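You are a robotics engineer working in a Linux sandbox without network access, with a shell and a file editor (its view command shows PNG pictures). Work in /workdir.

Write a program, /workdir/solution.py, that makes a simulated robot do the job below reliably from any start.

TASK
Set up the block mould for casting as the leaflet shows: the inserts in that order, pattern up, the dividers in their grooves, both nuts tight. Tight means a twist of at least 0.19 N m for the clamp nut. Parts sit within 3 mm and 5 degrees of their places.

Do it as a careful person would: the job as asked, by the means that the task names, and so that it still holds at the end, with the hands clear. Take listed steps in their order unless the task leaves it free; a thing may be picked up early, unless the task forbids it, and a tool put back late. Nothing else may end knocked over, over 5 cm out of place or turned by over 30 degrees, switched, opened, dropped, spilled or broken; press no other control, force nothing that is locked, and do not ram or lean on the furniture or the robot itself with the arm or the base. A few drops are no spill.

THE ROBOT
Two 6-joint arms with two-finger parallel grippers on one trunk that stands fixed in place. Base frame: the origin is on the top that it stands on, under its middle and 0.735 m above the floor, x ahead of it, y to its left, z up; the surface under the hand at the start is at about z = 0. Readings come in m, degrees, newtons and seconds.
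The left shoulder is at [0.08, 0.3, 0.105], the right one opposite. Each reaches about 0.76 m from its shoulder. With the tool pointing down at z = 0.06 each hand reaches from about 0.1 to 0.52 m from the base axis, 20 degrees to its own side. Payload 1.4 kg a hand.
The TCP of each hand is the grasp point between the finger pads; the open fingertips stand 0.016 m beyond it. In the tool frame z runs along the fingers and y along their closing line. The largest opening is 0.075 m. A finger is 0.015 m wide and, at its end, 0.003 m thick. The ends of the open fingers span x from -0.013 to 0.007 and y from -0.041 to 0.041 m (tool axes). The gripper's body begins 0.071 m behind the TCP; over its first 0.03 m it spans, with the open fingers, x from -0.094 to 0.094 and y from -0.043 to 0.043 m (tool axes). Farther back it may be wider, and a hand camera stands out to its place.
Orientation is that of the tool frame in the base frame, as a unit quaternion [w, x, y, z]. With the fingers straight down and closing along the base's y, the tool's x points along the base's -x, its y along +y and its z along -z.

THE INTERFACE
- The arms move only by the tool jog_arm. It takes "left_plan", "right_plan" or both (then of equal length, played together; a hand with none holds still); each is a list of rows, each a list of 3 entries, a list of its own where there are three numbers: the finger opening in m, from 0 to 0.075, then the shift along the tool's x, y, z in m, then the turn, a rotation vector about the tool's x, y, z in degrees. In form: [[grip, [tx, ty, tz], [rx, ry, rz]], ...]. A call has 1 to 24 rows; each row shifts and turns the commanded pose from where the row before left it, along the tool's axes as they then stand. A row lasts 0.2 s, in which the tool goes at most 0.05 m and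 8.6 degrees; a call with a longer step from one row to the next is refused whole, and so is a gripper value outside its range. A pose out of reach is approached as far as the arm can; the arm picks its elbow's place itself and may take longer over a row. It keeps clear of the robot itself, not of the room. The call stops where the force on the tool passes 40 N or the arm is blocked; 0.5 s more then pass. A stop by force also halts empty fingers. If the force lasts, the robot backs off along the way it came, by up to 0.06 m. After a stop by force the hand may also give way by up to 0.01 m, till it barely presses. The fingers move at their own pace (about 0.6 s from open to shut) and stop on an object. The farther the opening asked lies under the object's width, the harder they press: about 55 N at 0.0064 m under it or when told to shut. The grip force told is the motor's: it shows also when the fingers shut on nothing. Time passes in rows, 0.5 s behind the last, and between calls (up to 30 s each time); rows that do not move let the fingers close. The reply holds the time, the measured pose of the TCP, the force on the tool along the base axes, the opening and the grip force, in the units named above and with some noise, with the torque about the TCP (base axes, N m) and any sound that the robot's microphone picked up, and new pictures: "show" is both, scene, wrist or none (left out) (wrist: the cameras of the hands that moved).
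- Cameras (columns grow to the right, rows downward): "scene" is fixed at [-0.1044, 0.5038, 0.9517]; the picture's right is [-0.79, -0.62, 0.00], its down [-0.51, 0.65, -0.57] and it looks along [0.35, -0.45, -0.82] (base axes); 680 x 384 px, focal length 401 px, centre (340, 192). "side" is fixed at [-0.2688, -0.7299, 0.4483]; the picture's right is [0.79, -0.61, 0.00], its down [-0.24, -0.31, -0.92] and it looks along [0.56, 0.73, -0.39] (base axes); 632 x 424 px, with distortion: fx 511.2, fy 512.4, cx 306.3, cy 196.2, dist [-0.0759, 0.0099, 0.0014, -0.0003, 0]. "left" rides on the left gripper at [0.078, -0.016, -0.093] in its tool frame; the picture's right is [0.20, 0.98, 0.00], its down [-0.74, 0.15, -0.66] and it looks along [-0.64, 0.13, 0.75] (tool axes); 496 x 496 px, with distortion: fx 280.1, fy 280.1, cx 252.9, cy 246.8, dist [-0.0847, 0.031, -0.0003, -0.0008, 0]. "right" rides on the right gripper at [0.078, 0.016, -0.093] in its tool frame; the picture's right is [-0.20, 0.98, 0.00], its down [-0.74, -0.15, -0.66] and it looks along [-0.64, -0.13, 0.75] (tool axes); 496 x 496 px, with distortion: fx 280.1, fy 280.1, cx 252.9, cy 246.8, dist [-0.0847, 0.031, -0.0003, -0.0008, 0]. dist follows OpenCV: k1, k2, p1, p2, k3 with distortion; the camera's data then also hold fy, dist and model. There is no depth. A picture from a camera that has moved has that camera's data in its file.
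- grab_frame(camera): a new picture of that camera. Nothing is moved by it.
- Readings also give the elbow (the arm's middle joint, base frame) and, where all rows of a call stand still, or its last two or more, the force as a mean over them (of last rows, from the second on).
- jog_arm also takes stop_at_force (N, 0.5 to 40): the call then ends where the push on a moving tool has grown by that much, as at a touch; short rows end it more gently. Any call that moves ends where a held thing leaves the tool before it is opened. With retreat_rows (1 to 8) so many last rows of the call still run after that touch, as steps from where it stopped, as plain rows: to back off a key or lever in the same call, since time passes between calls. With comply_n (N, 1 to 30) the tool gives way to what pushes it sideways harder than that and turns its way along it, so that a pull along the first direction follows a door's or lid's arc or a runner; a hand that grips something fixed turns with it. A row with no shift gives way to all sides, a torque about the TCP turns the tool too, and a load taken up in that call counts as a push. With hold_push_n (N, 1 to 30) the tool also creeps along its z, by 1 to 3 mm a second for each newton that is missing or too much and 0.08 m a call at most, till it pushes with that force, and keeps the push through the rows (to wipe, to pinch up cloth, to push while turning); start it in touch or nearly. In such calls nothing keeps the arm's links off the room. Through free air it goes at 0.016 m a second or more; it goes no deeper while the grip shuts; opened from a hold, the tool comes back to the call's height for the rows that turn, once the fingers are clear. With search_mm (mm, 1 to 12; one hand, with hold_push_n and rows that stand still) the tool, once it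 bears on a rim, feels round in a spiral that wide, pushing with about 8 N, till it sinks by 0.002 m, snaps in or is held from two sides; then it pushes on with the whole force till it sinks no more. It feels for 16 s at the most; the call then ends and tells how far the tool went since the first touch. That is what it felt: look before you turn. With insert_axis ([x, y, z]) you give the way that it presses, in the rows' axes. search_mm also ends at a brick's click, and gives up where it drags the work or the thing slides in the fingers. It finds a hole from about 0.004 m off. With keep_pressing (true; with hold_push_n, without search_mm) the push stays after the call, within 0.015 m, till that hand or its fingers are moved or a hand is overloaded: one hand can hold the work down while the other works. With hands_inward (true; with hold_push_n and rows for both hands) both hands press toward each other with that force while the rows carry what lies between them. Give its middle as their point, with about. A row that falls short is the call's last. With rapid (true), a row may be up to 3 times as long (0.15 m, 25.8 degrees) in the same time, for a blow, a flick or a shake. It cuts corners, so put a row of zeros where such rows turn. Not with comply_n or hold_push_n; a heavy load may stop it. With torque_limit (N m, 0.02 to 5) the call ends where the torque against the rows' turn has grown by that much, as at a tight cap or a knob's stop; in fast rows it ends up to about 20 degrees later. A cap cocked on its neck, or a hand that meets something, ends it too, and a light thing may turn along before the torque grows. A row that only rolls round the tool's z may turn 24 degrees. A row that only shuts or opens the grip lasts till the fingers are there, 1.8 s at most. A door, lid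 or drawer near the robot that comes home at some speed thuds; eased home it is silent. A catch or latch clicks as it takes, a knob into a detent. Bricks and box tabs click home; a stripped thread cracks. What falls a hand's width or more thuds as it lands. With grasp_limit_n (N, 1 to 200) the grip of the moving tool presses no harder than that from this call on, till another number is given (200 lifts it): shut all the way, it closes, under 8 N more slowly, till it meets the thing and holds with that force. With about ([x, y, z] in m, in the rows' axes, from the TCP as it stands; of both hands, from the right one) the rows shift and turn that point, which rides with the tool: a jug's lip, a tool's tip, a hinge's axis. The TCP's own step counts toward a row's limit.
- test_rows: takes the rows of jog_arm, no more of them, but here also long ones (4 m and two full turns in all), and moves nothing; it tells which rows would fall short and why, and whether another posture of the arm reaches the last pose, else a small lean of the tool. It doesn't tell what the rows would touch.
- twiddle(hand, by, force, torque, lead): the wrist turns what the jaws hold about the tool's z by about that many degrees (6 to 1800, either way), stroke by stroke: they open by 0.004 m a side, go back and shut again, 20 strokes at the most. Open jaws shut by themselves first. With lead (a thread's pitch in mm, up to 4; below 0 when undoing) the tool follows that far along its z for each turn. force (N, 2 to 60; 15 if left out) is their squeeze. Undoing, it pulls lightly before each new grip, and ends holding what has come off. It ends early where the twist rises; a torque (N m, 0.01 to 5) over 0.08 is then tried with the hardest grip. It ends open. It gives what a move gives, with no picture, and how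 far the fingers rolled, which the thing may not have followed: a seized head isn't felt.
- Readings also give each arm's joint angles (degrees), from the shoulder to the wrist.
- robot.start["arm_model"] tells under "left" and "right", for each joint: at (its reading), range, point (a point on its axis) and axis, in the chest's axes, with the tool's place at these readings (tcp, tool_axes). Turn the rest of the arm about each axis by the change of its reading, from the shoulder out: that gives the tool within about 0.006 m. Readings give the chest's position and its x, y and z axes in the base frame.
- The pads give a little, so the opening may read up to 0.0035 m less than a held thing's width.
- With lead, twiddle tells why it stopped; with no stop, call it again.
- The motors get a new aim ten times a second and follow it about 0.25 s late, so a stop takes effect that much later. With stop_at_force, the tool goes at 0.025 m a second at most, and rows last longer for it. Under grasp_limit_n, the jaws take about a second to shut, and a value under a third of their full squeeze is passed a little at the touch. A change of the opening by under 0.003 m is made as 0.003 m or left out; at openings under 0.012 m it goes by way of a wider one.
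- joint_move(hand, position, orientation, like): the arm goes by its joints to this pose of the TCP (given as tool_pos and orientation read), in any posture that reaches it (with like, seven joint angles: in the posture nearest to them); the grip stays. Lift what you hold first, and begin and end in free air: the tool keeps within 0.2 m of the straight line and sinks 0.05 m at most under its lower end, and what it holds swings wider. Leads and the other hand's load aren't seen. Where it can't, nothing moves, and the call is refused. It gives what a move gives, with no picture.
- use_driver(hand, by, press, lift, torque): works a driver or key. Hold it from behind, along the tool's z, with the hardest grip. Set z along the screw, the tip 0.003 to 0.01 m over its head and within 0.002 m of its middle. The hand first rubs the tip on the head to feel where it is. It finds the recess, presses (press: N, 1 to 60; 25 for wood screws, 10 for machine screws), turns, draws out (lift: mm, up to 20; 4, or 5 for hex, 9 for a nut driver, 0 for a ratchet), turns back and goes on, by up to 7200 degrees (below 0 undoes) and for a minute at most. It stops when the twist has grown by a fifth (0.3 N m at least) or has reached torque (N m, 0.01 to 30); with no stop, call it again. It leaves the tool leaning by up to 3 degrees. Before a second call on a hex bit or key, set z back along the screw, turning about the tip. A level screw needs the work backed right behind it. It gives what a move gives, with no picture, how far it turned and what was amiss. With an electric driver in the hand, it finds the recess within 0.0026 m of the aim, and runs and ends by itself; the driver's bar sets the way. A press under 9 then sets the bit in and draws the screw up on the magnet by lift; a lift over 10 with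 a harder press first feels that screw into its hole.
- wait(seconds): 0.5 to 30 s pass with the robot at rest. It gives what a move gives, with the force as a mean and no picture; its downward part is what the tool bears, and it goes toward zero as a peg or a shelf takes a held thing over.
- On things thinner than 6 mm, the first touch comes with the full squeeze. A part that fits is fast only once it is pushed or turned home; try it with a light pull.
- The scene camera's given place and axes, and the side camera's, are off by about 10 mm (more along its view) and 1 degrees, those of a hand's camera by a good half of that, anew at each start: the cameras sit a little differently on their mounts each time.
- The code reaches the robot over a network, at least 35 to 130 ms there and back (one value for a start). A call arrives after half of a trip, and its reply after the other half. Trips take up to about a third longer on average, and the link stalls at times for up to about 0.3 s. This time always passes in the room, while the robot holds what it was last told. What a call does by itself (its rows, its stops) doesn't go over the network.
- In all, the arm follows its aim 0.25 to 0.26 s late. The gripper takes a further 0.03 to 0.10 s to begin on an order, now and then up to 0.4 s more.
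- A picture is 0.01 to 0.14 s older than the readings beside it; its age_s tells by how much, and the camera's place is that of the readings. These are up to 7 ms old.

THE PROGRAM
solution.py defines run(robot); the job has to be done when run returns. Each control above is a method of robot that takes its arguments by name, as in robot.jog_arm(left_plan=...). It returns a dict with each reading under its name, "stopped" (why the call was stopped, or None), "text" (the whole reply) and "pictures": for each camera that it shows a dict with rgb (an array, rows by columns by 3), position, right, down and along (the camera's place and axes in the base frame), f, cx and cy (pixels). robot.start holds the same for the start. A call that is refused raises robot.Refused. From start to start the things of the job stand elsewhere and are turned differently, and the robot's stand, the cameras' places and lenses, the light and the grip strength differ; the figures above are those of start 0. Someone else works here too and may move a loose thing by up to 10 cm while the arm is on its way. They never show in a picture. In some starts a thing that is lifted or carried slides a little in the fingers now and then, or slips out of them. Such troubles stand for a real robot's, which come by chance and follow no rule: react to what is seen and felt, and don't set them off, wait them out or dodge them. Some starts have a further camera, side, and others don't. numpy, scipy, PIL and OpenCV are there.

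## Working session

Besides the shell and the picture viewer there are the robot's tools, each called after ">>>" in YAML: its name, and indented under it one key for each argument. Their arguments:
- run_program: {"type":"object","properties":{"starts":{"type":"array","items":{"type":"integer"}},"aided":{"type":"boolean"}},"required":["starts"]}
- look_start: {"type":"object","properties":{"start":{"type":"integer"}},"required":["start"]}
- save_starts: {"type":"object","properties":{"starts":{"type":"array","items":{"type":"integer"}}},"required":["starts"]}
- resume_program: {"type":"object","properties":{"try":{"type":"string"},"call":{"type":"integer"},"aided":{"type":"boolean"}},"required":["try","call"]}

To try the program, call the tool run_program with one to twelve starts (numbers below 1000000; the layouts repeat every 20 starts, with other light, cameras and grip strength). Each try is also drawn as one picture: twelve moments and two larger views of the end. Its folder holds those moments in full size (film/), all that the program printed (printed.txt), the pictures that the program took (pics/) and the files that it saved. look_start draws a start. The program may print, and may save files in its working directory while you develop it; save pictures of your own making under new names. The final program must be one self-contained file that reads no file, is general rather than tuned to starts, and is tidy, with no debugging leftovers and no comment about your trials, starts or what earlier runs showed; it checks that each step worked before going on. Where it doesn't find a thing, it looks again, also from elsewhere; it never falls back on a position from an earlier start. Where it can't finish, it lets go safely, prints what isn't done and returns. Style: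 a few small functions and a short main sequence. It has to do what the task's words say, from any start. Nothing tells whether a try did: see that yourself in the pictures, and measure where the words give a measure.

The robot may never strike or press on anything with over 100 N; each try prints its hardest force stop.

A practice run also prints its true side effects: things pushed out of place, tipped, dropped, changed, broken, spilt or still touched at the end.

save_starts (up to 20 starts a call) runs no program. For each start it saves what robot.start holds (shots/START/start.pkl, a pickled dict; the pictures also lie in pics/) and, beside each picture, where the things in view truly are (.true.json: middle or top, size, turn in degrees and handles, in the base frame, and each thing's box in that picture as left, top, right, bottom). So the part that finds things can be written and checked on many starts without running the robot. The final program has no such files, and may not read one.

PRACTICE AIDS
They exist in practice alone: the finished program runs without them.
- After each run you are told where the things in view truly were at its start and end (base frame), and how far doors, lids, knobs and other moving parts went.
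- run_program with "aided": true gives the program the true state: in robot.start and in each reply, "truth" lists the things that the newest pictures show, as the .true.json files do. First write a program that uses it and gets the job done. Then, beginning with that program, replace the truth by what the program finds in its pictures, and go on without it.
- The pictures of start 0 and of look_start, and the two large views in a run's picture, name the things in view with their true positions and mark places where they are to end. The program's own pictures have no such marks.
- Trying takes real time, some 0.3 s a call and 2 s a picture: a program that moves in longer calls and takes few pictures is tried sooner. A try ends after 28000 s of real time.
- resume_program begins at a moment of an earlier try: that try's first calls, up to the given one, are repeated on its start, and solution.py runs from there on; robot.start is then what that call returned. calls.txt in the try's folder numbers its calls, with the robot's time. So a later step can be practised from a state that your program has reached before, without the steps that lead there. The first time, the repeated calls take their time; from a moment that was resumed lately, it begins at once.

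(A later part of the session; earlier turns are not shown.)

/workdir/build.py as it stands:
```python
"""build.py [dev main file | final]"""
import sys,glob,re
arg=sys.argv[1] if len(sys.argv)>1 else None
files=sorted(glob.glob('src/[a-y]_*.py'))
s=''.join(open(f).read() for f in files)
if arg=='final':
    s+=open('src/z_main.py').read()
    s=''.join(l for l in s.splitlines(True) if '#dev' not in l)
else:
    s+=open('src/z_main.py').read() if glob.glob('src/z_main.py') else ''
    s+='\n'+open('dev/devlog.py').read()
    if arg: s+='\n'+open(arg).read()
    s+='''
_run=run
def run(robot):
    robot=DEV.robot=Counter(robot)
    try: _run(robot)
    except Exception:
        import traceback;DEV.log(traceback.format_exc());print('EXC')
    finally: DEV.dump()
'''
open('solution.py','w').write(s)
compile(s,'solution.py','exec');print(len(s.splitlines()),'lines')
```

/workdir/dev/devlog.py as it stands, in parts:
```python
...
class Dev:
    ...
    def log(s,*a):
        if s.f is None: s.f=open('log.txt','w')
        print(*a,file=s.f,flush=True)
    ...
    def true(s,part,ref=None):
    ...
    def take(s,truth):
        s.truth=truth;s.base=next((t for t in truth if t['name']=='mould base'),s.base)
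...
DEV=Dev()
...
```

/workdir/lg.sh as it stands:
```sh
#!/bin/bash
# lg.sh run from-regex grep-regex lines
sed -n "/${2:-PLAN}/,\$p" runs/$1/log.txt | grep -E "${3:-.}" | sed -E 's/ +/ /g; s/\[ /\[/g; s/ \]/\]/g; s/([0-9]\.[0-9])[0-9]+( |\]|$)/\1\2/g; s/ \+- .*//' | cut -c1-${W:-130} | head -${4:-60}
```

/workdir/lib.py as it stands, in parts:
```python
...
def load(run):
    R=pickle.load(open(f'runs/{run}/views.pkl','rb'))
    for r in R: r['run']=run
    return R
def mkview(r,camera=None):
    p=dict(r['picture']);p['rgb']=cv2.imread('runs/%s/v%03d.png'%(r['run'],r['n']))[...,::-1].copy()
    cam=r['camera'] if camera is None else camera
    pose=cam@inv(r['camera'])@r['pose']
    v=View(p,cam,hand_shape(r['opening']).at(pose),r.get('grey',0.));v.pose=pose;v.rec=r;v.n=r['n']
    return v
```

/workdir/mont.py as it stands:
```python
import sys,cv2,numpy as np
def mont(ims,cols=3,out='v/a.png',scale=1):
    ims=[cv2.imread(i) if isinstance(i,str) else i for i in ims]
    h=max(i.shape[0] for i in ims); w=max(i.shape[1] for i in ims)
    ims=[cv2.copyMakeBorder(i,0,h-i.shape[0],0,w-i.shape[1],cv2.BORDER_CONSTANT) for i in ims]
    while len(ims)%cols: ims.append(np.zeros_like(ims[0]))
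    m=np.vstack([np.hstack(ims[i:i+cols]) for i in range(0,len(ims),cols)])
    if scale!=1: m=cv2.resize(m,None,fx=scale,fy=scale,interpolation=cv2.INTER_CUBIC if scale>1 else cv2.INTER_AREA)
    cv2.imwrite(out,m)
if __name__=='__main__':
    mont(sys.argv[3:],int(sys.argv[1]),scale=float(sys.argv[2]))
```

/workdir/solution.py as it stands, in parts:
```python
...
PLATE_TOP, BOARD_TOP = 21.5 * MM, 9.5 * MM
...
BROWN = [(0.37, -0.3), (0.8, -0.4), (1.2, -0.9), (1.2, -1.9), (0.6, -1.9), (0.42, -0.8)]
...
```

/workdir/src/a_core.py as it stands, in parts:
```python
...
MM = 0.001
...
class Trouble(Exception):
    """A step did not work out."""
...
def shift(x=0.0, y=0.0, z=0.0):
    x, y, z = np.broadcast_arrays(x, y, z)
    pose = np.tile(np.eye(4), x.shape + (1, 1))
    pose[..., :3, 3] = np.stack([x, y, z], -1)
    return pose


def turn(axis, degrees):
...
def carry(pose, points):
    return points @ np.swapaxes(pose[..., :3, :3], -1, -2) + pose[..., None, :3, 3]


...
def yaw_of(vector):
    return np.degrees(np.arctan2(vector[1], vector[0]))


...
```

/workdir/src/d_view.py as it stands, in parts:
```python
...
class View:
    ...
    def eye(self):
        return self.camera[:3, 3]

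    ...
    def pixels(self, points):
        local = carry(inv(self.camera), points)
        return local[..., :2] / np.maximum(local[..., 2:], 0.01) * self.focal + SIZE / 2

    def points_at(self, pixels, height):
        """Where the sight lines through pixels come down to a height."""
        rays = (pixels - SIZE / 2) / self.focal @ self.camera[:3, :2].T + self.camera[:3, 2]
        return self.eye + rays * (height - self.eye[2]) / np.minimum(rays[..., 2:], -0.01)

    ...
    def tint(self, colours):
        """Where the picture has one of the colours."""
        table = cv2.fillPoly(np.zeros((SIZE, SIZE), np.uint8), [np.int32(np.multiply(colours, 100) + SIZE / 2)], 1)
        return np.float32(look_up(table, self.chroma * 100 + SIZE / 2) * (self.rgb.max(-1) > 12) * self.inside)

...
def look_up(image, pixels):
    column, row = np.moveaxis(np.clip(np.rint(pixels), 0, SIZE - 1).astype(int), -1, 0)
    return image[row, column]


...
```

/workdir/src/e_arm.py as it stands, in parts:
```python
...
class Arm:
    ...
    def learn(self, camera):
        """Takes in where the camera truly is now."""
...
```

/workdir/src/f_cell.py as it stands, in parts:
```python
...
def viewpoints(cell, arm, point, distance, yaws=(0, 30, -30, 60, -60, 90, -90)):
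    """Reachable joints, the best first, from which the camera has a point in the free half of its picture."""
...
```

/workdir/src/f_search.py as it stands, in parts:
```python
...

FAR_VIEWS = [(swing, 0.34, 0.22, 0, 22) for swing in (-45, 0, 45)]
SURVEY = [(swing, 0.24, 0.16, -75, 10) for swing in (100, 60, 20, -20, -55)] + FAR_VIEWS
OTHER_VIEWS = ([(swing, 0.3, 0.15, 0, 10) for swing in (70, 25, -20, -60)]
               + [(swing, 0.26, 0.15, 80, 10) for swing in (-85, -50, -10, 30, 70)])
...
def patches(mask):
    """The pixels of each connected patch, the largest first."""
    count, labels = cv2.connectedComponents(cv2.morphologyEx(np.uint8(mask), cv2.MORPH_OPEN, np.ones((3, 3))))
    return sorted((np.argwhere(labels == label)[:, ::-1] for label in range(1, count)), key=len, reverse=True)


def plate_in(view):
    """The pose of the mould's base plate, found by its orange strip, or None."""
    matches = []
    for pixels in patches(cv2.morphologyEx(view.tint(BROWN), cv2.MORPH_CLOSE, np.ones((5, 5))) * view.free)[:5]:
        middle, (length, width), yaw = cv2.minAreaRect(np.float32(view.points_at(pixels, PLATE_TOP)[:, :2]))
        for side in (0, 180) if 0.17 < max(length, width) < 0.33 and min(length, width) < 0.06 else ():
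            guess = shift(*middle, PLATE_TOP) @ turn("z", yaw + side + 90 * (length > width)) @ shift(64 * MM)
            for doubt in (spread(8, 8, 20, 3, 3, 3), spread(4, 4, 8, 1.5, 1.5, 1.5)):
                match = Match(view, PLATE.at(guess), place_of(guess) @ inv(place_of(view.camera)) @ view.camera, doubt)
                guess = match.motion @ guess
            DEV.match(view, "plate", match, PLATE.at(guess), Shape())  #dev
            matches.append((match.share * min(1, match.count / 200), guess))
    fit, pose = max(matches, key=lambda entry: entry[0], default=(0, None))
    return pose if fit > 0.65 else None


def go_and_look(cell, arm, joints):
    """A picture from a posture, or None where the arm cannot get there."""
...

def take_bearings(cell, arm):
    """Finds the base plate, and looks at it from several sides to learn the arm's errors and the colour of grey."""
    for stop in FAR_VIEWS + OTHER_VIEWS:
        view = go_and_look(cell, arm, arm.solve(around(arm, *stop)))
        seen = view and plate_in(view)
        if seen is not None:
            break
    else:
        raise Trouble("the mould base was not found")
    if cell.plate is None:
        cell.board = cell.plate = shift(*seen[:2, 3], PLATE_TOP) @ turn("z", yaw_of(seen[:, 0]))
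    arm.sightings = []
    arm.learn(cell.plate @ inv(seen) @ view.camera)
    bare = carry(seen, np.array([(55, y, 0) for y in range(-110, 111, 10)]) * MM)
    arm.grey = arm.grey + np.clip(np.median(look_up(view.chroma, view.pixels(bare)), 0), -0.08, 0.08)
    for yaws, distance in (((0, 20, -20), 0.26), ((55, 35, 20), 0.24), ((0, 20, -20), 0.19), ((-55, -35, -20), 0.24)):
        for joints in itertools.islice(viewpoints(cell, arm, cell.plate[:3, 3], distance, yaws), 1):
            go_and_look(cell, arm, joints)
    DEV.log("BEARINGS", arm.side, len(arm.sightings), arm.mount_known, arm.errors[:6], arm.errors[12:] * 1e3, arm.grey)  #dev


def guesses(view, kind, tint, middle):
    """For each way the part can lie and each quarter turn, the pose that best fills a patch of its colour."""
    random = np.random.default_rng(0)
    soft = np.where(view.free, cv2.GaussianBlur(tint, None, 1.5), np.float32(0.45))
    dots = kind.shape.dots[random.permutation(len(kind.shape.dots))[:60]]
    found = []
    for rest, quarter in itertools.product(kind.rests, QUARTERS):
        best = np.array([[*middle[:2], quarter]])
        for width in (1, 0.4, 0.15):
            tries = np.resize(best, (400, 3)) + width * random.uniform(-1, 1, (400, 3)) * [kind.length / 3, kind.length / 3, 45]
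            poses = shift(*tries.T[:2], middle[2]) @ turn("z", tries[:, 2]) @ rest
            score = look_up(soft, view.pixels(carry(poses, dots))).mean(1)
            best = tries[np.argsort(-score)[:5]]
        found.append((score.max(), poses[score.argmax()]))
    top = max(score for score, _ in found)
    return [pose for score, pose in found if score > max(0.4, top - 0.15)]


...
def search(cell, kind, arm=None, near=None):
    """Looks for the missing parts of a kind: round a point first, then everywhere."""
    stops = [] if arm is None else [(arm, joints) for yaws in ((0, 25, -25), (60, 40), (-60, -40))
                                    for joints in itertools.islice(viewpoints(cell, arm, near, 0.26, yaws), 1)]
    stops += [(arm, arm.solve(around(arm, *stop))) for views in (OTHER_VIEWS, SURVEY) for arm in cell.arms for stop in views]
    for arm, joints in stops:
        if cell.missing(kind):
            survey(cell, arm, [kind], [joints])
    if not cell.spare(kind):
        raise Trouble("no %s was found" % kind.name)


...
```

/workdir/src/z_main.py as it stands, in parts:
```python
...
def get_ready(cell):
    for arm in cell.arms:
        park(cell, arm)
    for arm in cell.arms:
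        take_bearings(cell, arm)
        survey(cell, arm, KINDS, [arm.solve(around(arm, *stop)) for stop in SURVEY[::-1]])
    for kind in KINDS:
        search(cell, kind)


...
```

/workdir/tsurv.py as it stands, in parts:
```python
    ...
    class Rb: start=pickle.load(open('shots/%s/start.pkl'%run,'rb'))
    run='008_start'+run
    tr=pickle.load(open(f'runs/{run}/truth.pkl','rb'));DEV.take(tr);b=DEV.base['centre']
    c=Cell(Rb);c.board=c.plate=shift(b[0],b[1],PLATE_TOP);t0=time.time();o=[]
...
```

View /workdir/start0/pics/000_scene.png

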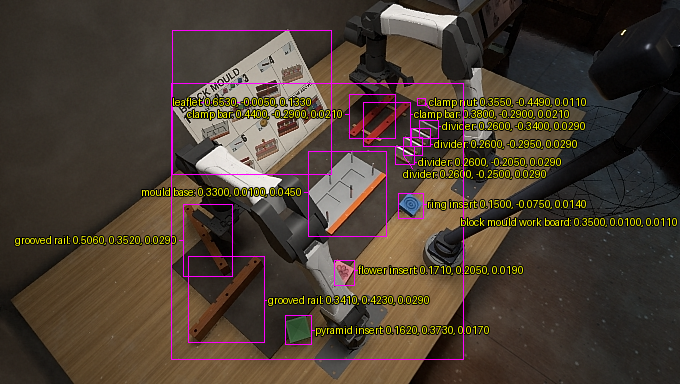

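```bash
cd /workdir && cat lib.py && cat > tpl.py <<'E'
from lib import *
DEV.quiet=True;DEV.log=lambda *a:None
ims=[]
for run in sys.argv[1:]:
    run='008_start'+run
    tr=pickle.load(open(f'runs/{run}/truth.pkl','rb'));DEV.take(tr);b=DEV.base['centre']
    print(run,b,DEV.base['yaw'])
    for r in load(run):
        if r['tag']=='survey' and r['reading'][2,3]>.19 and r['side']=='left':
            v=mkview(r);v.chroma-=[.03,-.06]
            t=cv2.morphologyEx(v.tint(BROWN), cv2.MORPH_CLOSE, np.ones((5, 5))) * v.free
            im=v.rgb[...,::-1].clip(0,255).astype(np.uint8).copy();im[t>0]=(0,255,0);ims.append(cv2.resize(im,None,fx=.7,fy=.7))
            for px in patches(t)[:5]:
                print('  ',r['n'],len(px),np.round(np.hstack(cv2.minAreaRect(np.float32(v.points_at(px, PLATE_TOP)[:, :2]))),3))
mont(ims,3)
E
python3 tpl.py 0 7
```

```text
import glob,pickle,time,sys,os
for _f in sorted(glob.glob('/workdir/src/[a-y]_*.py')): exec(compile(open(_f).read(),_f,'exec'))
from mont import mont
np.set_printoptions(precision=2,suppress=True,linewidth=150)
def cam_of(p):
    T=shift(*p['position']);T[:3,:3]=Rotation.from_matrix(np.array([p['right'],p['down'],p['along']]).T).as_matrix();return T
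def tool_of(r,s):
    T=shift(*r[s+'_tool_pos']);T[:3,:3]=Rotation.from_quat(np.roll(r[s+'_orientation'],-1)).as_matrix();return T
def oldviews(path):
    log=pickle.load(open(path,'rb'));out=[];last=None
    for s,r in log:
        if 'left_tool_pos' in r: last=r
        if 'taken' in r:
            p=r['pictures'][s];T=tool_of(last,s)
            v=View(p,cam_of(p),hand_shape(last[s+'_width']).at(T));v.tool=T;v.side=s;v.w=last[s+'_width'];v.truth=r.get('truth');v.reading=last
            out.append(v)
    return out
def draw(v,shapes,hiders=Shape(),z=2,gamma=.7,crop=None):
    im=(255*(v.rgb[...,::-1].clip(0,255)/255)**gamma).astype(np.uint8)
    im=cv2.resize(im,None,fx=z,fy=z,interpolation=cv2.INTER_CUBIC)
    allp=[]
    for k,s in enumerate(shapes):
        L=v.lines(s,hiders)
        if len(L)==0: continue
        P=(v.pixels(L.mean(1))+.5)*z-.5;allp.append(P)
        for p in P: cv2.circle(im,tuple(int(x) for x in np.rint(p*8)),6,[(0,255,0),(255,255,0),(0,255,255),(255,0,255)][k%4],-1,cv2.LINE_AA,3)
    if crop and allp:
        c=(allp[0].min(0)+allp[0].max(0))/2;h=crop*z//2
        x,y=np.clip(c-h,0,SIZE*z-2*h).astype(int);im=im[y:y+2*h,x:x+2*h]
    return im
exec(open('/workdir/dev/devlog.py').read())
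def load(run):
    R=pickle.load(open(f'runs/{run}/views.pkl','rb'))
    for r in R: r['run']=run
    return R
def mkview(r,camera=None):
    p=dict(r['picture']);p['rgb']=cv2.imread('runs/%s/v%03d.png'%(r['run'],r['n']))[...,::-1].copy()
    cam=r['camera'] if camera is None else camera
    pose=cam@inv(r['camera'])@r['pose']
    v=View(p,cam,hand_shape(r['opening']).at(pose),r.get('grey',0.));v.pose=pose;v.rec=r;v.n=r['n']
    return v
008_start0 [0.33, 0.01, 0.045] -90.0
   5 4030 [ 0.26 -0.03  0.16  0.02 88.7 ]
   5 127 [ 0.41 -0.68  0.04  0.07 17.02]
   5 46 [ 1.09  0.22  0.04  0.02 47.26]
   5 22 [ 0.59 -0.17  0.01  0.02 54.86]
   5 21 [ 1.02  0.14  0.01  0.02 86.83]
   6 7415 [ 0.51  0.34  0.04  0.25 72.26]
   6 840 [0.35 0.43 0.01 0.05 5.24]
   6 64 [ 0.93 -0.02  0.04  0.02 47.84]
   6 9 [ 0.96 -0.01  0.    0.02 72.62]
   7 2581 [0.34 0.51 0.04 0.05 4.14]
008_start7 [0.33, 0.16, 0.045] -90.0
   5 1185 [ 0.27  0.05  0.04  0.02 86.77]
   5 300 [ 0.41 -0.61  0.04  0.11 13.63]
   5 81 [ 1.11  0.22  0.07  0.03 45.52]
   5 74 [ 0.61 -0.13  0.02  0.03 57.93]
   5 37 [ 0.62 -0.04  0.02  0.01 63.23]
   6 6783 [ 0.53  0.51  0.28  0.06 86.27]
   6 773 [ 0.35  0.45  0.04  0.01 72.68]
   6 155 [ 0.61 -0.    0.03  0.01 59.8 ]
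   6 45 [ 1.07  0.19  0.03  0.04 85.86]
   7 9794 [ 0.51  0.51  0.21  0.07 85.92]
   7 5040 [ 0.36  0.53  0.1   0.04 72.43]
```

View /workdir/v/a.png

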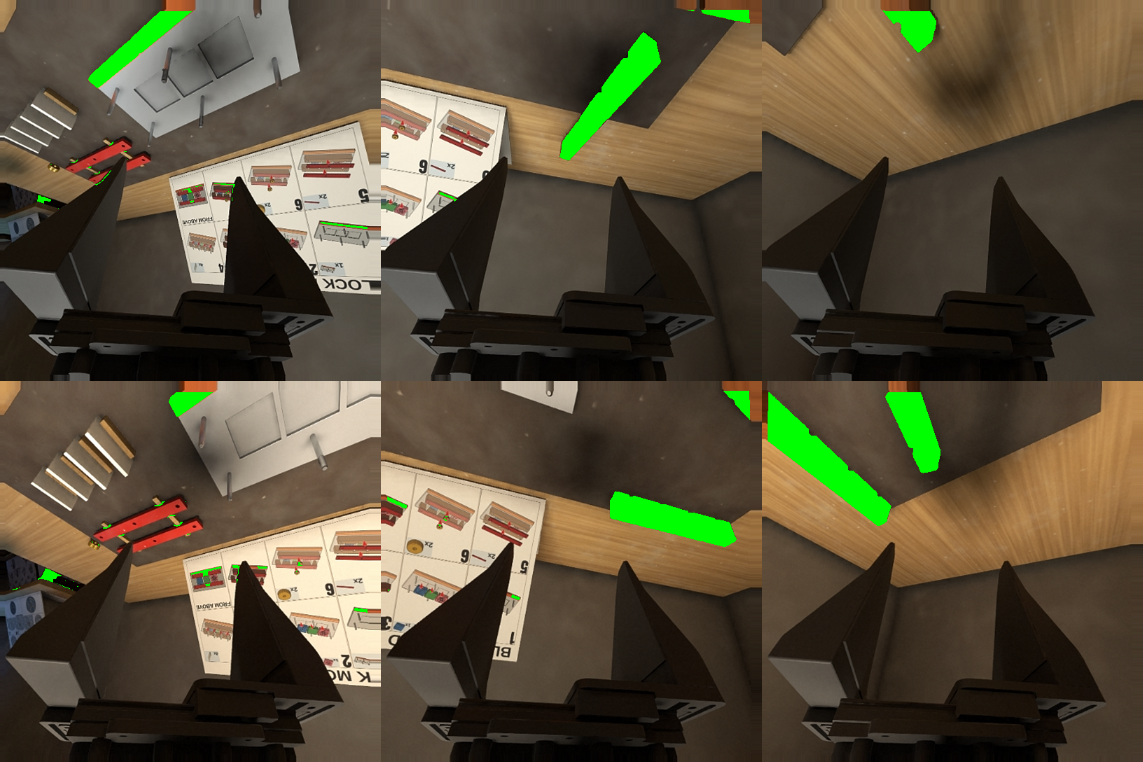

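```bash
cd /workdir && python3 - <<'E'
import pickle,json,glob,numpy as np
for i in range(20):
    tr=pickle.load(open(f'runs/008_start{i}/truth.pkl','rb')) if glob.glob(f'runs/008_start{i}/truth.pkl') else None
    st=pickle.load(open(f'shots/{i}/start.pkl','rb'))
    ts=json.load(open(glob.glob(f'shots/{i}/pics/*scene*.true.json')[0]))
    ts=ts if isinstance(ts,list) else ts.get('things',ts)
    b=[t for t in ts if t['name']=='mould base'][0]
    print(i,b['centre'],b['yaw'],np.round(st['arm_model']['left']['point'][0],3),np.round(st['arm_model']['right']['point'][0],3),list(st['pictures']))
E
```

```text
0 [0.33, 0.01, 0.045] -90.0 [ 0.06   0.3   -0.041] [ 0.06  -0.3   -0.041] ['scene', 'right', 'left', 'side']
1 [0.38, 0.21, 0.045] -90.0 [ 0.06   0.3   -0.041] [ 0.06  -0.3   -0.041] ['scene', 'right', 'left', 'side']
2 [0.38, 0.01, 0.045] -90.0 [ 0.06   0.3   -0.041] [ 0.06  -0.3   -0.041] ['scene', 'right', 'left', 'side']
3 [0.33, -0.04, 0.045] -90.0 [ 0.06   0.3   -0.041] [ 0.06  -0.3   -0.041] ['scene', 'right', 'left', 'side']
4 [0.38, -0.09, 0.045] -90.0 [ 0.06   0.3   -0.041] [ 0.06  -0.3   -0.041] ['scene', 'right', 'left', 'side']
5 [0.33, 0.06, 0.045] -90.0 [ 0.06   0.3   -0.041] [ 0.06  -0.3   -0.041] ['scene', 'right', 'left', 'side']
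6 [0.38, -0.09, 0.045] -90.0 [ 0.06   0.3   -0.041] [ 0.06  -0.3   -0.041] ['scene', 'right', 'left', 'side']
7 [0.33, 0.16, 0.045] -90.0 [ 0.06   0.3   -0.041] [ 0.06  -0.3   -0.041] ['scene', 'right', 'left', 'side']
8 [0.33, 0.06, 0.045] -90.0 [ 0.06   0.3   -0.041] [ 0.06  -0.3   -0.041] ['scene', 'right', 'left', 'side']
9 [0.38, 0.06, 0.045] -90.0 [ 0.06   0.3   -0.041] [ 0.06  -0.3   -0.041] ['scene', 'right', 'left', 'side']
10 [0.33, 0.11, 0.045] -90.0 [ 0.06   0.3   -0.041] [ 0.06  -0.3   -0.041] ['scene', 'right', 'left', 'side']
11 [0.38, -0.09, 0.045] -90.0 [ 0.06   0.3   -0.041] [ 0.06  -0.3   -0.041] ['scene', 'right', 'left', 'side']
12 [0.38, -0.04, 0.045] -90.0 [ 0.06   0.3   -0.041] [ 0.06  -0.3   -0.041] ['scene', 'right', 'left', 'side']
13 [0.38, 0.06, 0.045] -90.0 [ 0.06   0.3   -0.041] [ 0.06  -0.3   -0.041] ['scene', 'right', 'left', 'side']
14 [0.33, 0.06, 0.045] -90.0 [ 0.06   0.3   -0.041] [ 0.06  -0.3   -0.041] ['scene', 'right', 'left', 'side']
15 [0.38, -0.04, 0.045] -90.0 [ 0.06   0.3   -0.041] [ 0.06  -0.3   -0.041] ['scene', 'right', 'left', 'side']
16 [0.38, 0.01, 0.045] -90.0 [ 0.06   0.3   -0.041] [ 0.06  -0.3   -0.041] ['scene', 'right', 'left', 'side']
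17 [0.38, 0.11, 0.045] -90.0 [ 0.06   0.3   -0.041] [ 0.06  -0.3   -0.041] ['scene', 'right', 'left', 'side']
18 [0.38, -0.04, 0.045] -90.0 [ 0.06   0.3   -0.041] [ 0.06  -0.3   -0.041] ['scene', 'right', 'left', 'side']
19 [0.38, -0.09, 0.045] -90.0 [ 0.06   0.3   -0.041] [ 0.06  -0.3   -0.041] ['scene', 'right', 'left', 'side']
```

```bash
cd /workdir && python3 - <<'E'
import re
p='src/f_search.py';s=open(p).read()
s=s.replace('''FAR_VIEWS = [(swing, 0.34, 0.22, 0, 22) for swing in (-45, 0, 45)]
SURVEY = [(swing, 0.24, 0.16, -75, 10) for swing in (100, 60, 20, -20, -55)] + FAR_VIEWS
''','''SURVEY = ([(swing, 0.34, 0.22, 0, 22) for swing in (-45, 0, 45)]
          + [(swing, 0.24, 0.16, -75, 10) for swing in (100, 60, 20, -20, -55)])
''')
s=s.replace('''if 0.17 < max(length, width) < 0.33 and min(length, width) < 0.06 else ():''','''if 0.17 < max(length, width) < 0.33 and min(length, width) < 0.06 and near else ():''')
s=s.replace('''        for side in (0, 180) if 0.17''','''        near = norm(middle - view.eye[:2]) < 0.5
        for side in (0, 180) if 0.17''')
a=s.index('def take_bearings');b=s.index('def guesses')
s=s[:a]+'''def views_of(cell, arm, point, ways):
    """For each distance and choice of yaws, the joints for the best view of a point."""
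    for distance, yaws in ways:
        yield from itertools.islice(viewpoints(cell, arm, np.asarray(point), distance, yaws), 1)


def sight_plate(cell, arm):
    """Looks over the table till a picture shows the base plate."""
    aims = [] if cell.plate is None else [cell.plate[:3, 3]]
    aims += [(x, y * arm.outward, 0) for x in (0.33, 0.45, 0.22) for y in (0.08, -0.08, 0.24)]
    for aim in aims:
        for joints in views_of(cell, arm, aim, [(0.33, (0, 20, -20)), (0.3, (40, -40))]):
            view = go_and_look(cell, arm, joints)
            seen = view and plate_in(view)
            if seen is not None:
                return view, seen
    raise Trouble("the mould base was not found")


def take_bearings(cell, arm):
    """Looks at the base plate from several sides to learn the arm's errors and the colour of grey."""
    view, seen = sight_plate(cell, arm)
    if cell.plate is None:
        cell.board = cell.plate = shift(*seen[:2, 3], PLATE_TOP) @ turn("z", yaw_of(seen[:, 0]))
    arm.sightings = []
    arm.learn(cell.plate @ inv(seen) @ view.camera)
    bare = carry(seen, np.array([(55, y, 0) for y in range(-110, 111, 10)]) * MM)
    arm.grey = arm.grey + np.clip(np.median(look_up(view.chroma, view.pixels(bare)), 0), -0.08, 0.08)
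    ways = [(0.26, (0, 20, -20)), (0.24, (55, 35, 20)), (0.19, (0, 20, -20)), (0.24, (-55, -35, -20))]
    for joints in views_of(cell, arm, cell.plate[:3, 3], ways):
        go_and_look(cell, arm, joints)
    DEV.log("BEARINGS", arm.side, len(arm.sightings), arm.mount_known, arm.errors[:6], arm.errors[12:] * 1e3, arm.grey)  #dev


'''+s[b:]
s=s.replace('''    stops = [] if arm is None else [(arm, joints) for yaws in ((0, 25, -25), (60, 40), (-60, -40))
                                    for joints in itertools.islice(viewpoints(cell, arm, near, 0.26, yaws), 1)]
''','''    ways = [(0.26, (0, 25, -25)), (0.26, (60, 40)), (0.26, (-60, -40))]
    stops = [] if arm is None else [(arm, joints) for joints in views_of(cell, arm, near, ways)]
''')
open(p,'w').write(s)
p='src/z_main.py';s=open(p).read()
s=s.replace("SURVEY[::-1]","SURVEY")
open(p,'w').write(s)
E
python3 build.py
```

```text
1581 lines
```

>>> run_program:
  starts: [0,6,7,8,17]
  aided: true

```text
start 0: the program ran to its end; ended at 0 s after 0 calls; force stops 0; side effects: none; picture: runs/017_start0/film.png
truly, at the start (base frame, m): flower insert middle [0.171, 0.205, 0.019], turned -82.0 degrees; pyramid insert middle [0.162, 0.373, 0.017], turned 146.0 degrees; ring insert middle [0.15, -0.075, 0.014], turned 90.0 degrees; grooved rail middle [0.341, 0.423, 0.029], turned -85.0 degrees; clamp bar middle [0.38, -0.29, 0.021], turned -91.0 degrees; grooved rail middle [0.506, 0.352, 0.029], turned 165.0 degrees; clamp bar middle [0.44, -0.29, 0.021], turned -89.0 degrees; divider middle [0.26, -0.205, 0.029], turned -90.0 degrees; divider middle [0.26, -0.25, 0.029], turned -90.0 degrees; divider middle [0.26, -0.295, 0.029], turned -90.0 degrees; divider middle [0.26, -0.34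, 0.029], turned -90.0 degrees; clamp nut middle [0.16, -0.415, 0.01], turned 81.0 degrees; clamp nut middle [0.355, -0.449, 0.011], turned -164.0 degrees; mould base middle [0.33, 0.01, 0.045], turned -90.0 degrees; block mould work board middle [0.35, 0.01, 0.011], turned -90.0 degrees; leaflet middle [0.653, -0.005, 0.133], turned -90.0 degrees
truly, at the end (base frame, m): flower insert middle [0.171, 0.205, 0.019], turned -82.0 degrees; pyramid insert middle [0.162, 0.373, 0.017], turned 146.0 degrees; ring insert middle [0.15, -0.075, 0.014], turned 90.0 degrees; grooved rail middle [0.341, 0.423, 0.029], turned -85.0 degrees; clamp bar middle [0.38, -0.29, 0.021], turned -91.0 degrees; grooved rail middle [0.506, 0.352, 0.029], turned 165.0 degrees; clamp bar middle [0.44, -0.29, 0.021], turned -89.0 degrees; divider middle [0.26, -0.205, 0.029], turned -90.0 degrees; divider middle [0.26, -0.25, 0.029], turned -90.0 degrees; divider middle [0.26, -0.295, 0.029], turned -90.0 degrees; divider middle [0.26, -0.34, 0.029], turned -90.0 degrees; clamp nut middle [0.16, -0.415, 0.01], turned 81.0 degrees; clamp nut middle [0.355, -0.449, 0.011], turned -164.0 degrees; mould base middle [0.33, 0.01, 0.045], turned -90.0 degrees; block mould work board middle [0.35, 0.01, 0.011], turned -90.0 degrees; leaflet middle [0.653, -0.005, 0.133], turned -90.0 degrees
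EXC

start 6: the program ran to its end; ended at 0 s after 0 calls; force stops 0; side effects: none; picture: runs/017_start6/film.png
truly, at the start (base frame, m): flower insert middle [0.263, 0.05, 0.019], turned 117.0 degrees; pyramid insert middle [0.127, 0.111, 0.01], turned -106.0 degrees; ring insert middle [0.217, 0.312, 0.018], turned 162.0 degrees; grooved rail middle [0.558, 0.231, 0.029], turned -95.0 degrees; clamp bar middle [0.43, -0.39, 0.021], turned -91.0 degrees; grooved rail middle [0.488, 0.155, 0.029], turned 88.0 degrees; clamp bar middle [0.49, -0.39, 0.021], turned -89.0 degrees; divider middle [0.31, -0.305, 0.029], turned -90.0 degrees; divider middle [0.31, -0.35, 0.029], turned -90.0 degrees; divider middle [0.31, -0.395, 0.029], turned -90.0 degrees; divider middle [0.31, -0.44, 0.029], turned -90.0 degrees; clamp nut middle [0.306, -0.257, 0.017], turned 5.0 degrees; clamp nut middle [0.367, -0.339, 0.017], turned -97.0 degrees; block mould work board middle [0.4, -0.09, 0.011], turned -90.0 degrees; mould base middle [0.38, -0.09, 0.045], turned -90.0 degrees; leaflet middle [0.698, -0.129, 0.133], turned -89.0 degrees
truly, at the end (base frame, m): flower insert middle [0.263, 0.05, 0.019], turned 117.0 degrees; pyramid insert middle [0.127, 0.111, 0.01], turned -106.0 degrees; ring insert middle [0.217, 0.312, 0.018], turned 162.0 degrees; grooved rail middle [0.558, 0.231, 0.029], turned -95.0 degrees; clamp bar middle [0.43, -0.39, 0.021], turned -91.0 degrees; grooved rail middle [0.488, 0.155, 0.029], turned 88.0 degrees; clamp bar middle [0.49, -0.39, 0.021], turned -89.0 degrees; divider middle [0.31, -0.305, 0.029], turned -90.0 degrees; divider middle [0.31, -0.35, 0.029], turned -90.0 degrees; divider middle [0.31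, -0.395, 0.029], turned -90.0 degrees; divider middle [0.31, -0.44, 0.029], turned -90.0 degrees; clamp nut middle [0.306, -0.257, 0.017], turned 5.0 degrees; clamp nut middle [0.367, -0.339, 0.017], turned -97.0 degrees; block mould work board middle [0.4, -0.09, 0.011], turned -90.0 degrees; mould base middle [0.38, -0.09, 0.045], turned -90.0 degrees; leaflet middle [0.698, -0.129, 0.133], turned -89.0 degrees
EXC

start 7: the program ran to its end; ended at 0 s after 0 calls; force stops 0; side effects: none; picture: runs/017_start7/film.png
truly, at the start (base frame, m): flower insert middle [0.228, 0.5, 0.019], turned 36.0 degrees; pyramid insert middle [0.167, 0.325, 0.018], turned 155.0 degrees; ring insert middle [0.199, 0.125, 0.019], turned 173.0 degrees; grooved rail middle [0.333, 0.451, 0.029], turned -104.0 degrees; clamp bar middle [0.38, -0.14, 0.021], turned -91.0 degrees; grooved rail middle [0.498, 0.492, 0.029], turned 90.0 degrees; clamp bar middle [0.44, -0.14, 0.021], turned -89.0 degrees; divider middle [0.26, -0.055, 0.029], turned -90.0 degrees; divider middle [0.26, -0.1, 0.029], turned -90.0 degrees; divider middle [0.26, -0.145, 0.029], turned -90.0 degrees; divider middle [0.26, -0.19, 0.029], turned -90.0 degrees; clamp nut middle [0.092, 0.04, 0.008], turned -4.0 degrees; clamp nut middle [0.399, -0.302, 0.011], turned 177.0 degrees; mould base middle [0.33, 0.16, 0.045], turned -90.0 degrees; block mould work board middle [0.35, 0.16, 0.011], turned -90.0 degrees; leaflet middle [0.648, 0.065, 0.133], turned -89.0 degrees
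truly, at the end (base frame, m): flower insert middle [0.228, 0.5, 0.019], turned 36.0 degrees; pyramid insert middle [0.167, 0.325, 0.018], turned 155.0 degrees; ring insert middle [0.199, 0.125, 0.019], turned 173.0 degrees; grooved rail middle [0.333, 0.451, 0.029], turned -104.0 degrees; clamp bar middle [0.38, -0.14, 0.021], turned -91.0 degrees; grooved rail middle [0.498, 0.492, 0.029], turned 90.0 degrees; clamp bar middle [0.44, -0.14, 0.021], turned -89.0 degrees; divider middle [0.26, -0.055, 0.029], turned -90.0 degrees; divider middle [0.26, -0.1, 0.029], turned -90.0 degrees; divider middle [0.26, -0.145, 0.029], turned -90.0 degrees; divider middle [0.26, -0.19, 0.029], turned -90.0 degrees; clamp nut middle [0.092, 0.04, 0.008], turned -4.0 degrees; clamp nut middle [0.399, -0.302, 0.011], turned 177.0 degrees; mould base middle [0.33, 0.16, 0.045], turned -90.0 degrees; block mould work board middle [0.35, 0.16, 0.011], turned -90.0 degrees; leaflet middle [0.648, 0.065, 0.133], turned -89.0 degrees
EXC

start 8: the program ran to its end; ended at 0 s after 0 calls; force stops 0; side effects: none; picture: runs/017_start8/film.png
truly, at the start (base frame, m): flower insert middle [0.277, 0.255, 0.019], turned -13.0 degrees; pyramid insert middle [0.197, 0.481, 0.019], turned 20.0 degrees; ring insert middle [0.207, 0.036, 0.019], turned -93.0 degrees; grooved rail middle [0.352, 0.355, 0.029], turned -89.0 degrees; clamp bar middle [0.38, -0.24, 0.021], turned -91.0 degrees; grooved rail middle [0.448, 0.345, 0.029], turned -79.0 degrees; clamp bar middle [0.44, -0.24, 0.021], turned -89.0 degrees; divider middle [0.26, -0.155, 0.029], turned -90.0 degrees; divider middle [0.26, -0.2, 0.029], turned -90.0 degrees; divider middle [0.26, -0.245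, 0.029], turned -90.0 degrees; divider middle [0.26, -0.29, 0.029], turned -90.0 degrees; clamp nut middle [0.146, -0.357, 0.013], turned -99.0 degrees; clamp nut middle [0.39, -0.4, 0.01], turned -10.0 degrees; mould base middle [0.33, 0.06, 0.045], turned -90.0 degrees; block mould work board middle [0.35, 0.06, 0.011], turned -90.0 degrees; leaflet middle [0.656, 0.045, 0.133], turned -90.0 degrees
truly, at the end (base frame, m): flower insert middle [0.277, 0.255, 0.019], turned -13.0 degrees; pyramid insert middle [0.197, 0.481, 0.019], turned 20.0 degrees; ring insert middle [0.207, 0.036, 0.019], turned -93.0 degrees; grooved rail middle [0.352, 0.355, 0.029], turned -89.0 degrees; clamp bar middle [0.38, -0.24, 0.021], turned -91.0 degrees; grooved rail middle [0.448, 0.345, 0.029], turned -79.0 degrees; clamp bar middle [0.44, -0.24, 0.021], turned -89.0 degrees; divider middle [0.26, -0.155, 0.029], turned -90.0 degrees; divider middle [0.26, -0.2, 0.029], turned -90.0 degrees; divider middle [0.26, -0.245, 0.029], turned -90.0 degrees; divider middle [0.26, -0.29, 0.029], turned -90.0 degrees; clamp nut middle [0.146, -0.357, 0.013], turned -99.0 degrees; clamp nut middle [0.39, -0.4, 0.01], turned -10.0 degrees; mould base middle [0.33, 0.06, 0.045], turned -90.0 degrees; block mould work board middle [0.35, 0.06, 0.011], turned -90.0 degrees; leaflet middle [0.656, 0.045, 0.133], turned -90.0 degrees
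EXC

start 17: the program ran to its end; ended at 0 s after 0 calls; force stops 0; side effects: none; picture: runs/017_start17/film.png
truly, at the start (base frame, m): flower insert middle [0.252, 0.23, 0.019], turned -20.0 degrees; pyramid insert middle [0.316, 0.46, 0.019], turned 58.0 degrees; ring insert middle [0.156, 0.481, 0.01], turned -8.0 degrees; grooved rail middle [0.402, 0.405, 0.029], turned -89.0 degrees; clamp bar middle [0.43, -0.19, 0.021], turned -91.0 degrees; grooved rail middle [0.454, 0.516, 0.029], turned -97.0 degrees; clamp bar middle [0.49, -0.19, 0.021], turned -89.0 degrees; divider middle [0.31, -0.105, 0.029], turned -90.0 degrees; divider middle [0.31, -0.15, 0.029], turned -90.0 degrees; divider middle [0.31, -0.195, 0.029], turned -90.0 degrees; divider middle [0.31, -0.24, 0.029], turned -90.0 degrees; clamp nut middle [0.247, -0.309, 0.017], turned -136.0 degrees; clamp nut middle [0.362, -0.338, 0.017], turned -15.0 degrees; mould base middle [0.38, 0.11, 0.045], turned -90.0 degrees; block mould work board middle [0.4, 0.11, 0.011], turned -90.0 degrees; leaflet middle [0.703, 0.128, 0.133], turned -91.0 degrees
truly, at the end (base frame, m): flower insert middle [0.252, 0.23, 0.019], turned -20.0 degrees; pyramid insert middle [0.316, 0.46, 0.019], turned 58.0 degrees; ring insert middle [0.156, 0.481, 0.01], turned -8.0 degrees; grooved rail middle [0.402, 0.405, 0.029], turned -89.0 degrees; clamp bar middle [0.43, -0.19, 0.021], turned -91.0 degrees; grooved rail middle [0.454, 0.516, 0.029], turned -97.0 degrees; clamp bar middle [0.49, -0.19, 0.021], turned -89.0 degrees; divider middle [0.31, -0.105, 0.029], turned -90.0 degrees; divider middle [0.31, -0.15, 0.029], turned -90.0 degrees; divider middle [0.31, -0.195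, 0.029], turned -90.0 degrees; divider middle [0.31, -0.24, 0.029], turned -90.0 degrees; clamp nut middle [0.247, -0.309, 0.017], turned -136.0 degrees; clamp nut middle [0.362, -0.338, 0.017], turned -15.0 degrees; mould base middle [0.38, 0.11, 0.045], turned -90.0 degrees; block mould work board middle [0.4, 0.11, 0.011], turned -90.0 degrees; leaflet middle [0.703, 0.128, 0.133], turned -91.0 degrees
EXC
```

```bash
cd /workdir && tail -20 runs/017_start0/log.txt
```

```text
  File "solution.py", line 1497, in run
    get_ready(cell)
    ~~~~~~~~~^^^^^^
  File "solution.py", line 1432, in get_ready
    park(cell, arm)
    ~~~~^^^^^^^^^^^
  File "solution.py", line 858, in park
    travel(cell, arm, arm.solve(around(arm, 50, 0.25, 0.2, 0, 15)))
    ~~~~~~^^^^^^^^^^^^^^^^^^^^^^^^^^^^^^^^^^^^^^^^^^^^^^^^^^^^^^^^^
  File "solution.py", line 835, in travel
    ways.append((gap(body, arm.pose_at(path), obstacles), ends, middle))
                 ~~~^^^^^^^^^^^^^^^^^^^^^^^^^^^^^^^^^^^^
  File "solution.py", line 806, in gap
    least = min(least, near.distance(carry(pose, shape.dots)).min(), shape.distance(carry(inv(pose), near.dots)).min(initial=1))
                                                                     ~~~~~~~~~~~~~~^^^^^^^^^^^^^^^^^^^^^^^^^^^^^
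  File "solution.py", line 127, in distance
    return heights.reshape(points.shape[:-1] + (-1, 14)).max(-1).min(-1, initial=1.0)
           ~~~~~~~~~~~~~~~^^^^^^^^^^^^^^^^^^^^^^^^^^^^^^
ValueError: cannot reshape array of size 0 into shape (0,newaxis,14)
```

```bash
cd /workdir && sed -i 's/heights.reshape(points.shape\[:-1\] + (-1, 14))/heights.reshape(points.shape[:-1] + self.planes.shape[:2])/' src/b_shapes.py && python3 build.py && python3 -m pyflakes solution.py 2>&1 | head
```

```text
1581 lines
python3.13: No module named pyflakes
```

>>> run_program:
  starts: [7]
  aided: true

```text
start 7: the program ran to its end; ended at 446 s after 289 calls; force stops 0; side effects: none; picture: runs/018_start7/film.png
truly, at the start (base frame, m): flower insert middle [0.228, 0.5, 0.019], turned 36.0 degrees; pyramid insert middle [0.167, 0.325, 0.018], turned 155.0 degrees; ring insert middle [0.199, 0.125, 0.019], turned 173.0 degrees; grooved rail middle [0.333, 0.451, 0.029], turned -104.0 degrees; clamp bar middle [0.38, -0.14, 0.021], turned -91.0 degrees; grooved rail middle [0.498, 0.492, 0.029], turned 90.0 degrees; clamp bar middle [0.44, -0.14, 0.021], turned -89.0 degrees; divider middle [0.26, -0.055, 0.029], turned -90.0 degrees; divider middle [0.26, -0.1, 0.029], turned -90.0 degrees; divider middle [0.26, -0.145, 0.029], turned -90.0 degrees; divider middle [0.26, -0.19, 0.029], turned -90.0 degrees; clamp nut middle [0.092, 0.04, 0.008], turned -4.0 degrees; clamp nut middle [0.399, -0.302, 0.011], turned 177.0 degrees; mould base middle [0.33, 0.16, 0.045], turned -90.0 degrees; block mould work board middle [0.35, 0.16, 0.011], turned -90.0 degrees; leaflet middle [0.648, 0.065, 0.133], turned -89.0 degrees
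truly, at the end (base frame, m): flower insert middle [0.331, 0.217, 0.027], turned 180.0 degrees; pyramid insert middle [0.167, 0.325, 0.018], turned 155.0 degrees; ring insert middle [0.199, 0.125, 0.019], turned 173.0 degrees; grooved rail middle [0.333, 0.451, 0.029], turned -104.0 degrees; clamp bar middle [0.38, -0.14, 0.021], turned -91.0 degrees; grooved rail middle [0.498, 0.492, 0.029], turned 90.0 degrees; clamp bar middle [0.44, -0.14, 0.021], turned -89.0 degrees; divider middle [0.26, -0.055, 0.029], turned -90.0 degrees; divider middle [0.26, -0.1, 0.029], turned -90.0 degrees; divider middle [0.26, -0.145, 0.029], turned -90.0 degrees; divider middle [0.26, -0.19, 0.029], turned -90.0 degrees; clamp nut middle [0.092, 0.04, 0.008], turned -4.0 degrees; clamp nut middle [0.399, -0.302, 0.011], turned 177.0 degrees; mould base middle [0.33, 0.16, 0.045], turned -90.0 degrees; block mould work board middle [0.35, 0.16, 0.011], turned -90.0 degrees
Stopped: the pyramid insert could not be placed. Not done: pyramid insert, ring insert, rail, rail, divider, divider, divider, divider, clamp bar, clamp bar, nut, nut.
```

```bash
cd /workdir && W=170 ./lg.sh 018_start7 . "BEAR|PLATE|KNOWN|PLAN|TROUB|RESULT|mount|CHECK|SOUND|REACH" 70
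```

```text
mount left 0.9 [-2.1 -2.0 -1.0 0.2 -0.2 -0.4]
BEARINGS left 5 True [-3.3 -0.8 0.2 0.0 -0.6 -3.1] [10.7 10.4 -2.2] [0.0 -0.1]
mount right 0.9 [-2.1 -4.2 4.6 0.1 -0.2 0.0]
BEARINGS right 5 True [-4.4 0.9 -0.0 0.3 1.2 -1.5] [-34. 14.3 2.7] [0.0 -0.1]
PLATE [0.3 0.1 0.0] -4.0 [0.33, 0.16, 0.0]
KNOWN clamp bar 0.7 tilt 2 TRUE [7.1 10.2 3.3] tilt 0 dyaw -0.0
KNOWN clamp bar 0.7 tilt 4 TRUE [-2.1 -2.1 2.8] tilt 0 dyaw -0.4
KNOWN divider 0.8 tilt 1 TRUE [-0.1 1.3 2.] tilt 0 dyaw -0.1
KNOWN divider 0.8 tilt 1 TRUE [-0.3 -0.1 -0.4] tilt 0 dyaw 0.2
KNOWN divider 0.8 tilt 1 TRUE [0.3 -1.2 0.4] tilt 0 dyaw -0.1
KNOWN divider 0.8 tilt 0 TRUE [-0.3 0.4 -0.5] tilt 0 dyaw 0.2
KNOWN flower insert 0.7 tilt 2 TRUE [-1.1 0.4 0.3] tilt 0 dyaw -0.3
KNOWN nut 0.7 tilt 2 TRUE [5.3 3.1 1.5] tilt 0
KNOWN nut 0.7 tilt 46 TRUE [6.9 9.4 1.6] tilt 43
KNOWN pyramid insert 0.7 tilt 16 TRUE [1.7 8.1 10.] tilt 17 dyaw -1.5
KNOWN rail 0.7 tilt 1 TRUE [-0.4 -4.5 0.4] tilt 0 dyaw -1.1
KNOWN rail 0.8 tilt 1 TRUE [0.1 0.2 0.2] tilt 0 dyaw -0.2
KNOWN ring insert 0.8 tilt 3 TRUE [3.3 2. 0.1] tilt 0 dyaw 0.4
CHECKPOINT 0 ready call 60 t 97.4
PLAN flower insert True left [-0. -2.6 23.4 -123.6 123.6 7.5] [337.7 210.1 17.5 0. 0. 175.9]
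RESULT flower insert v34 0.8 0.8 proud 0.2 [-0.7 -0.4 -0.1 0.2 0.5 0.2] TRUE [1. 1. 0.] tilt 0 dyaw 0.0
CHECKPOINT 1 flower insert call 84 t 139.8
PLAN pyramid insert False None None None
TROUBLE the pyramid insert cannot be reached TRUE [1.7 8.1 10.] tilt 17 dyaw -1.5
PLAN pyramid insert True left [0. 2.0 23.7 122.0 -122.0 10.6] [333.8 154.3 17.5 -0. -0. -94.0]
 OUT OF REACH left [45.8 -36.0 142.6 68.8 14.5 -15.9]
 OUT OF REACH left [46.2 -34.1 145.8 65.2 15.4 -14.9]
 OUT OF REACH left [46.1 -33.9 145.9 65.0 15.1 -14.7]
TROUBLE the fingers met something TRUE [-2.8 -6. 6.8] tilt 17 dyaw -0.0
 OUT OF REACH left [50.0 -19.7 120.4 87.1 15.7 -7.2]
 OUT OF REACH left [50.3 -18.6 119.8 87.3 15.8 -6.4]
PLAN pyramid insert True left [0. 2.0 23.7 122.0 -122.0 10.6] [333.8 154.3 17.5 -0. -0. -94.0]
 OUT OF REACH left [45.2 -30.6 139.8 71.7 16.1 -16.9]
 OUT OF REACH left [46.2 -24.9 139.6 72.3 18.6 -14.0]
TROUBLE the fingers met something TRUE [-0.8 -3.9 3.9] tilt 17 dyaw -0.4
 OUT OF REACH left [48.9 -13.9 124.3 86.9 19.3 -7.4]
PLAN pyramid insert True left [-2.0 0. 23.7 179.3 -0. 15.6] [333.8 154.3 17.5 0. 0. 175.9]
TROUBLE the fingers met something TRUE [1.4 -1.1 -0.7] tilt 17 dyaw -2.1
PLAN pyramid insert True left [-2.0 0. 23.7 179.3 -0. 15.6] [333.8 154.3 17.5 0. 0. 175.9]
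TROUBLE the fingers met something TRUE [1.1 -2.3 1.7] tilt 17 dyaw -3.6
PLAN pyramid insert True left [-0. -2.0 23.7 -122.0 -122.0 -10.6] [333.8 154.3 17.5 0. 0. 85.9]
TROUBLE the fingers met something TRUE [0.9 -2. 1.5] tilt 17 dyaw -0.1
PLAN pyramid insert True left [0. 2.0 23.7 122.0 -122.0 10.6] [333.8 154.3 17.5 -0. -0. -94.0]
TROUBLE the fingers met something TRUE [2.1 -0.4 -0.6] tilt 17 dyaw -0.2
PLAN pyramid insert True left [-0. -2.0 23.7 -122.0 -122.0 -10.6] [333.8 154.3 17.5 0. 0. 85.9]
TROUBLE the fingers met something TRUE [1.3 -1.7 1.1] tilt 17 dyaw -0.5
PLAN pyramid insert True left [-2.0 0. 23.7 179.3 -0. 15.6] [333.8 154.3 17.5 0. 0. 175.9]
TROUBLE the fingers met something TRUE [1.5 -1.5 1.] tilt 17 dyaw -3.2
PLAN pyramid insert True left [0. 2.0 23.7 122.0 -122.0 10.6] [333.8 154.3 17.5 -0. -0. -94.0]
TROUBLE the fingers met something TRUE [1.4 -1.5 1.3] tilt 17 dyaw -0.5
 OUT OF REACH left [-13.6 -11.4 93.8 87.1 21.2 -44.0]
```

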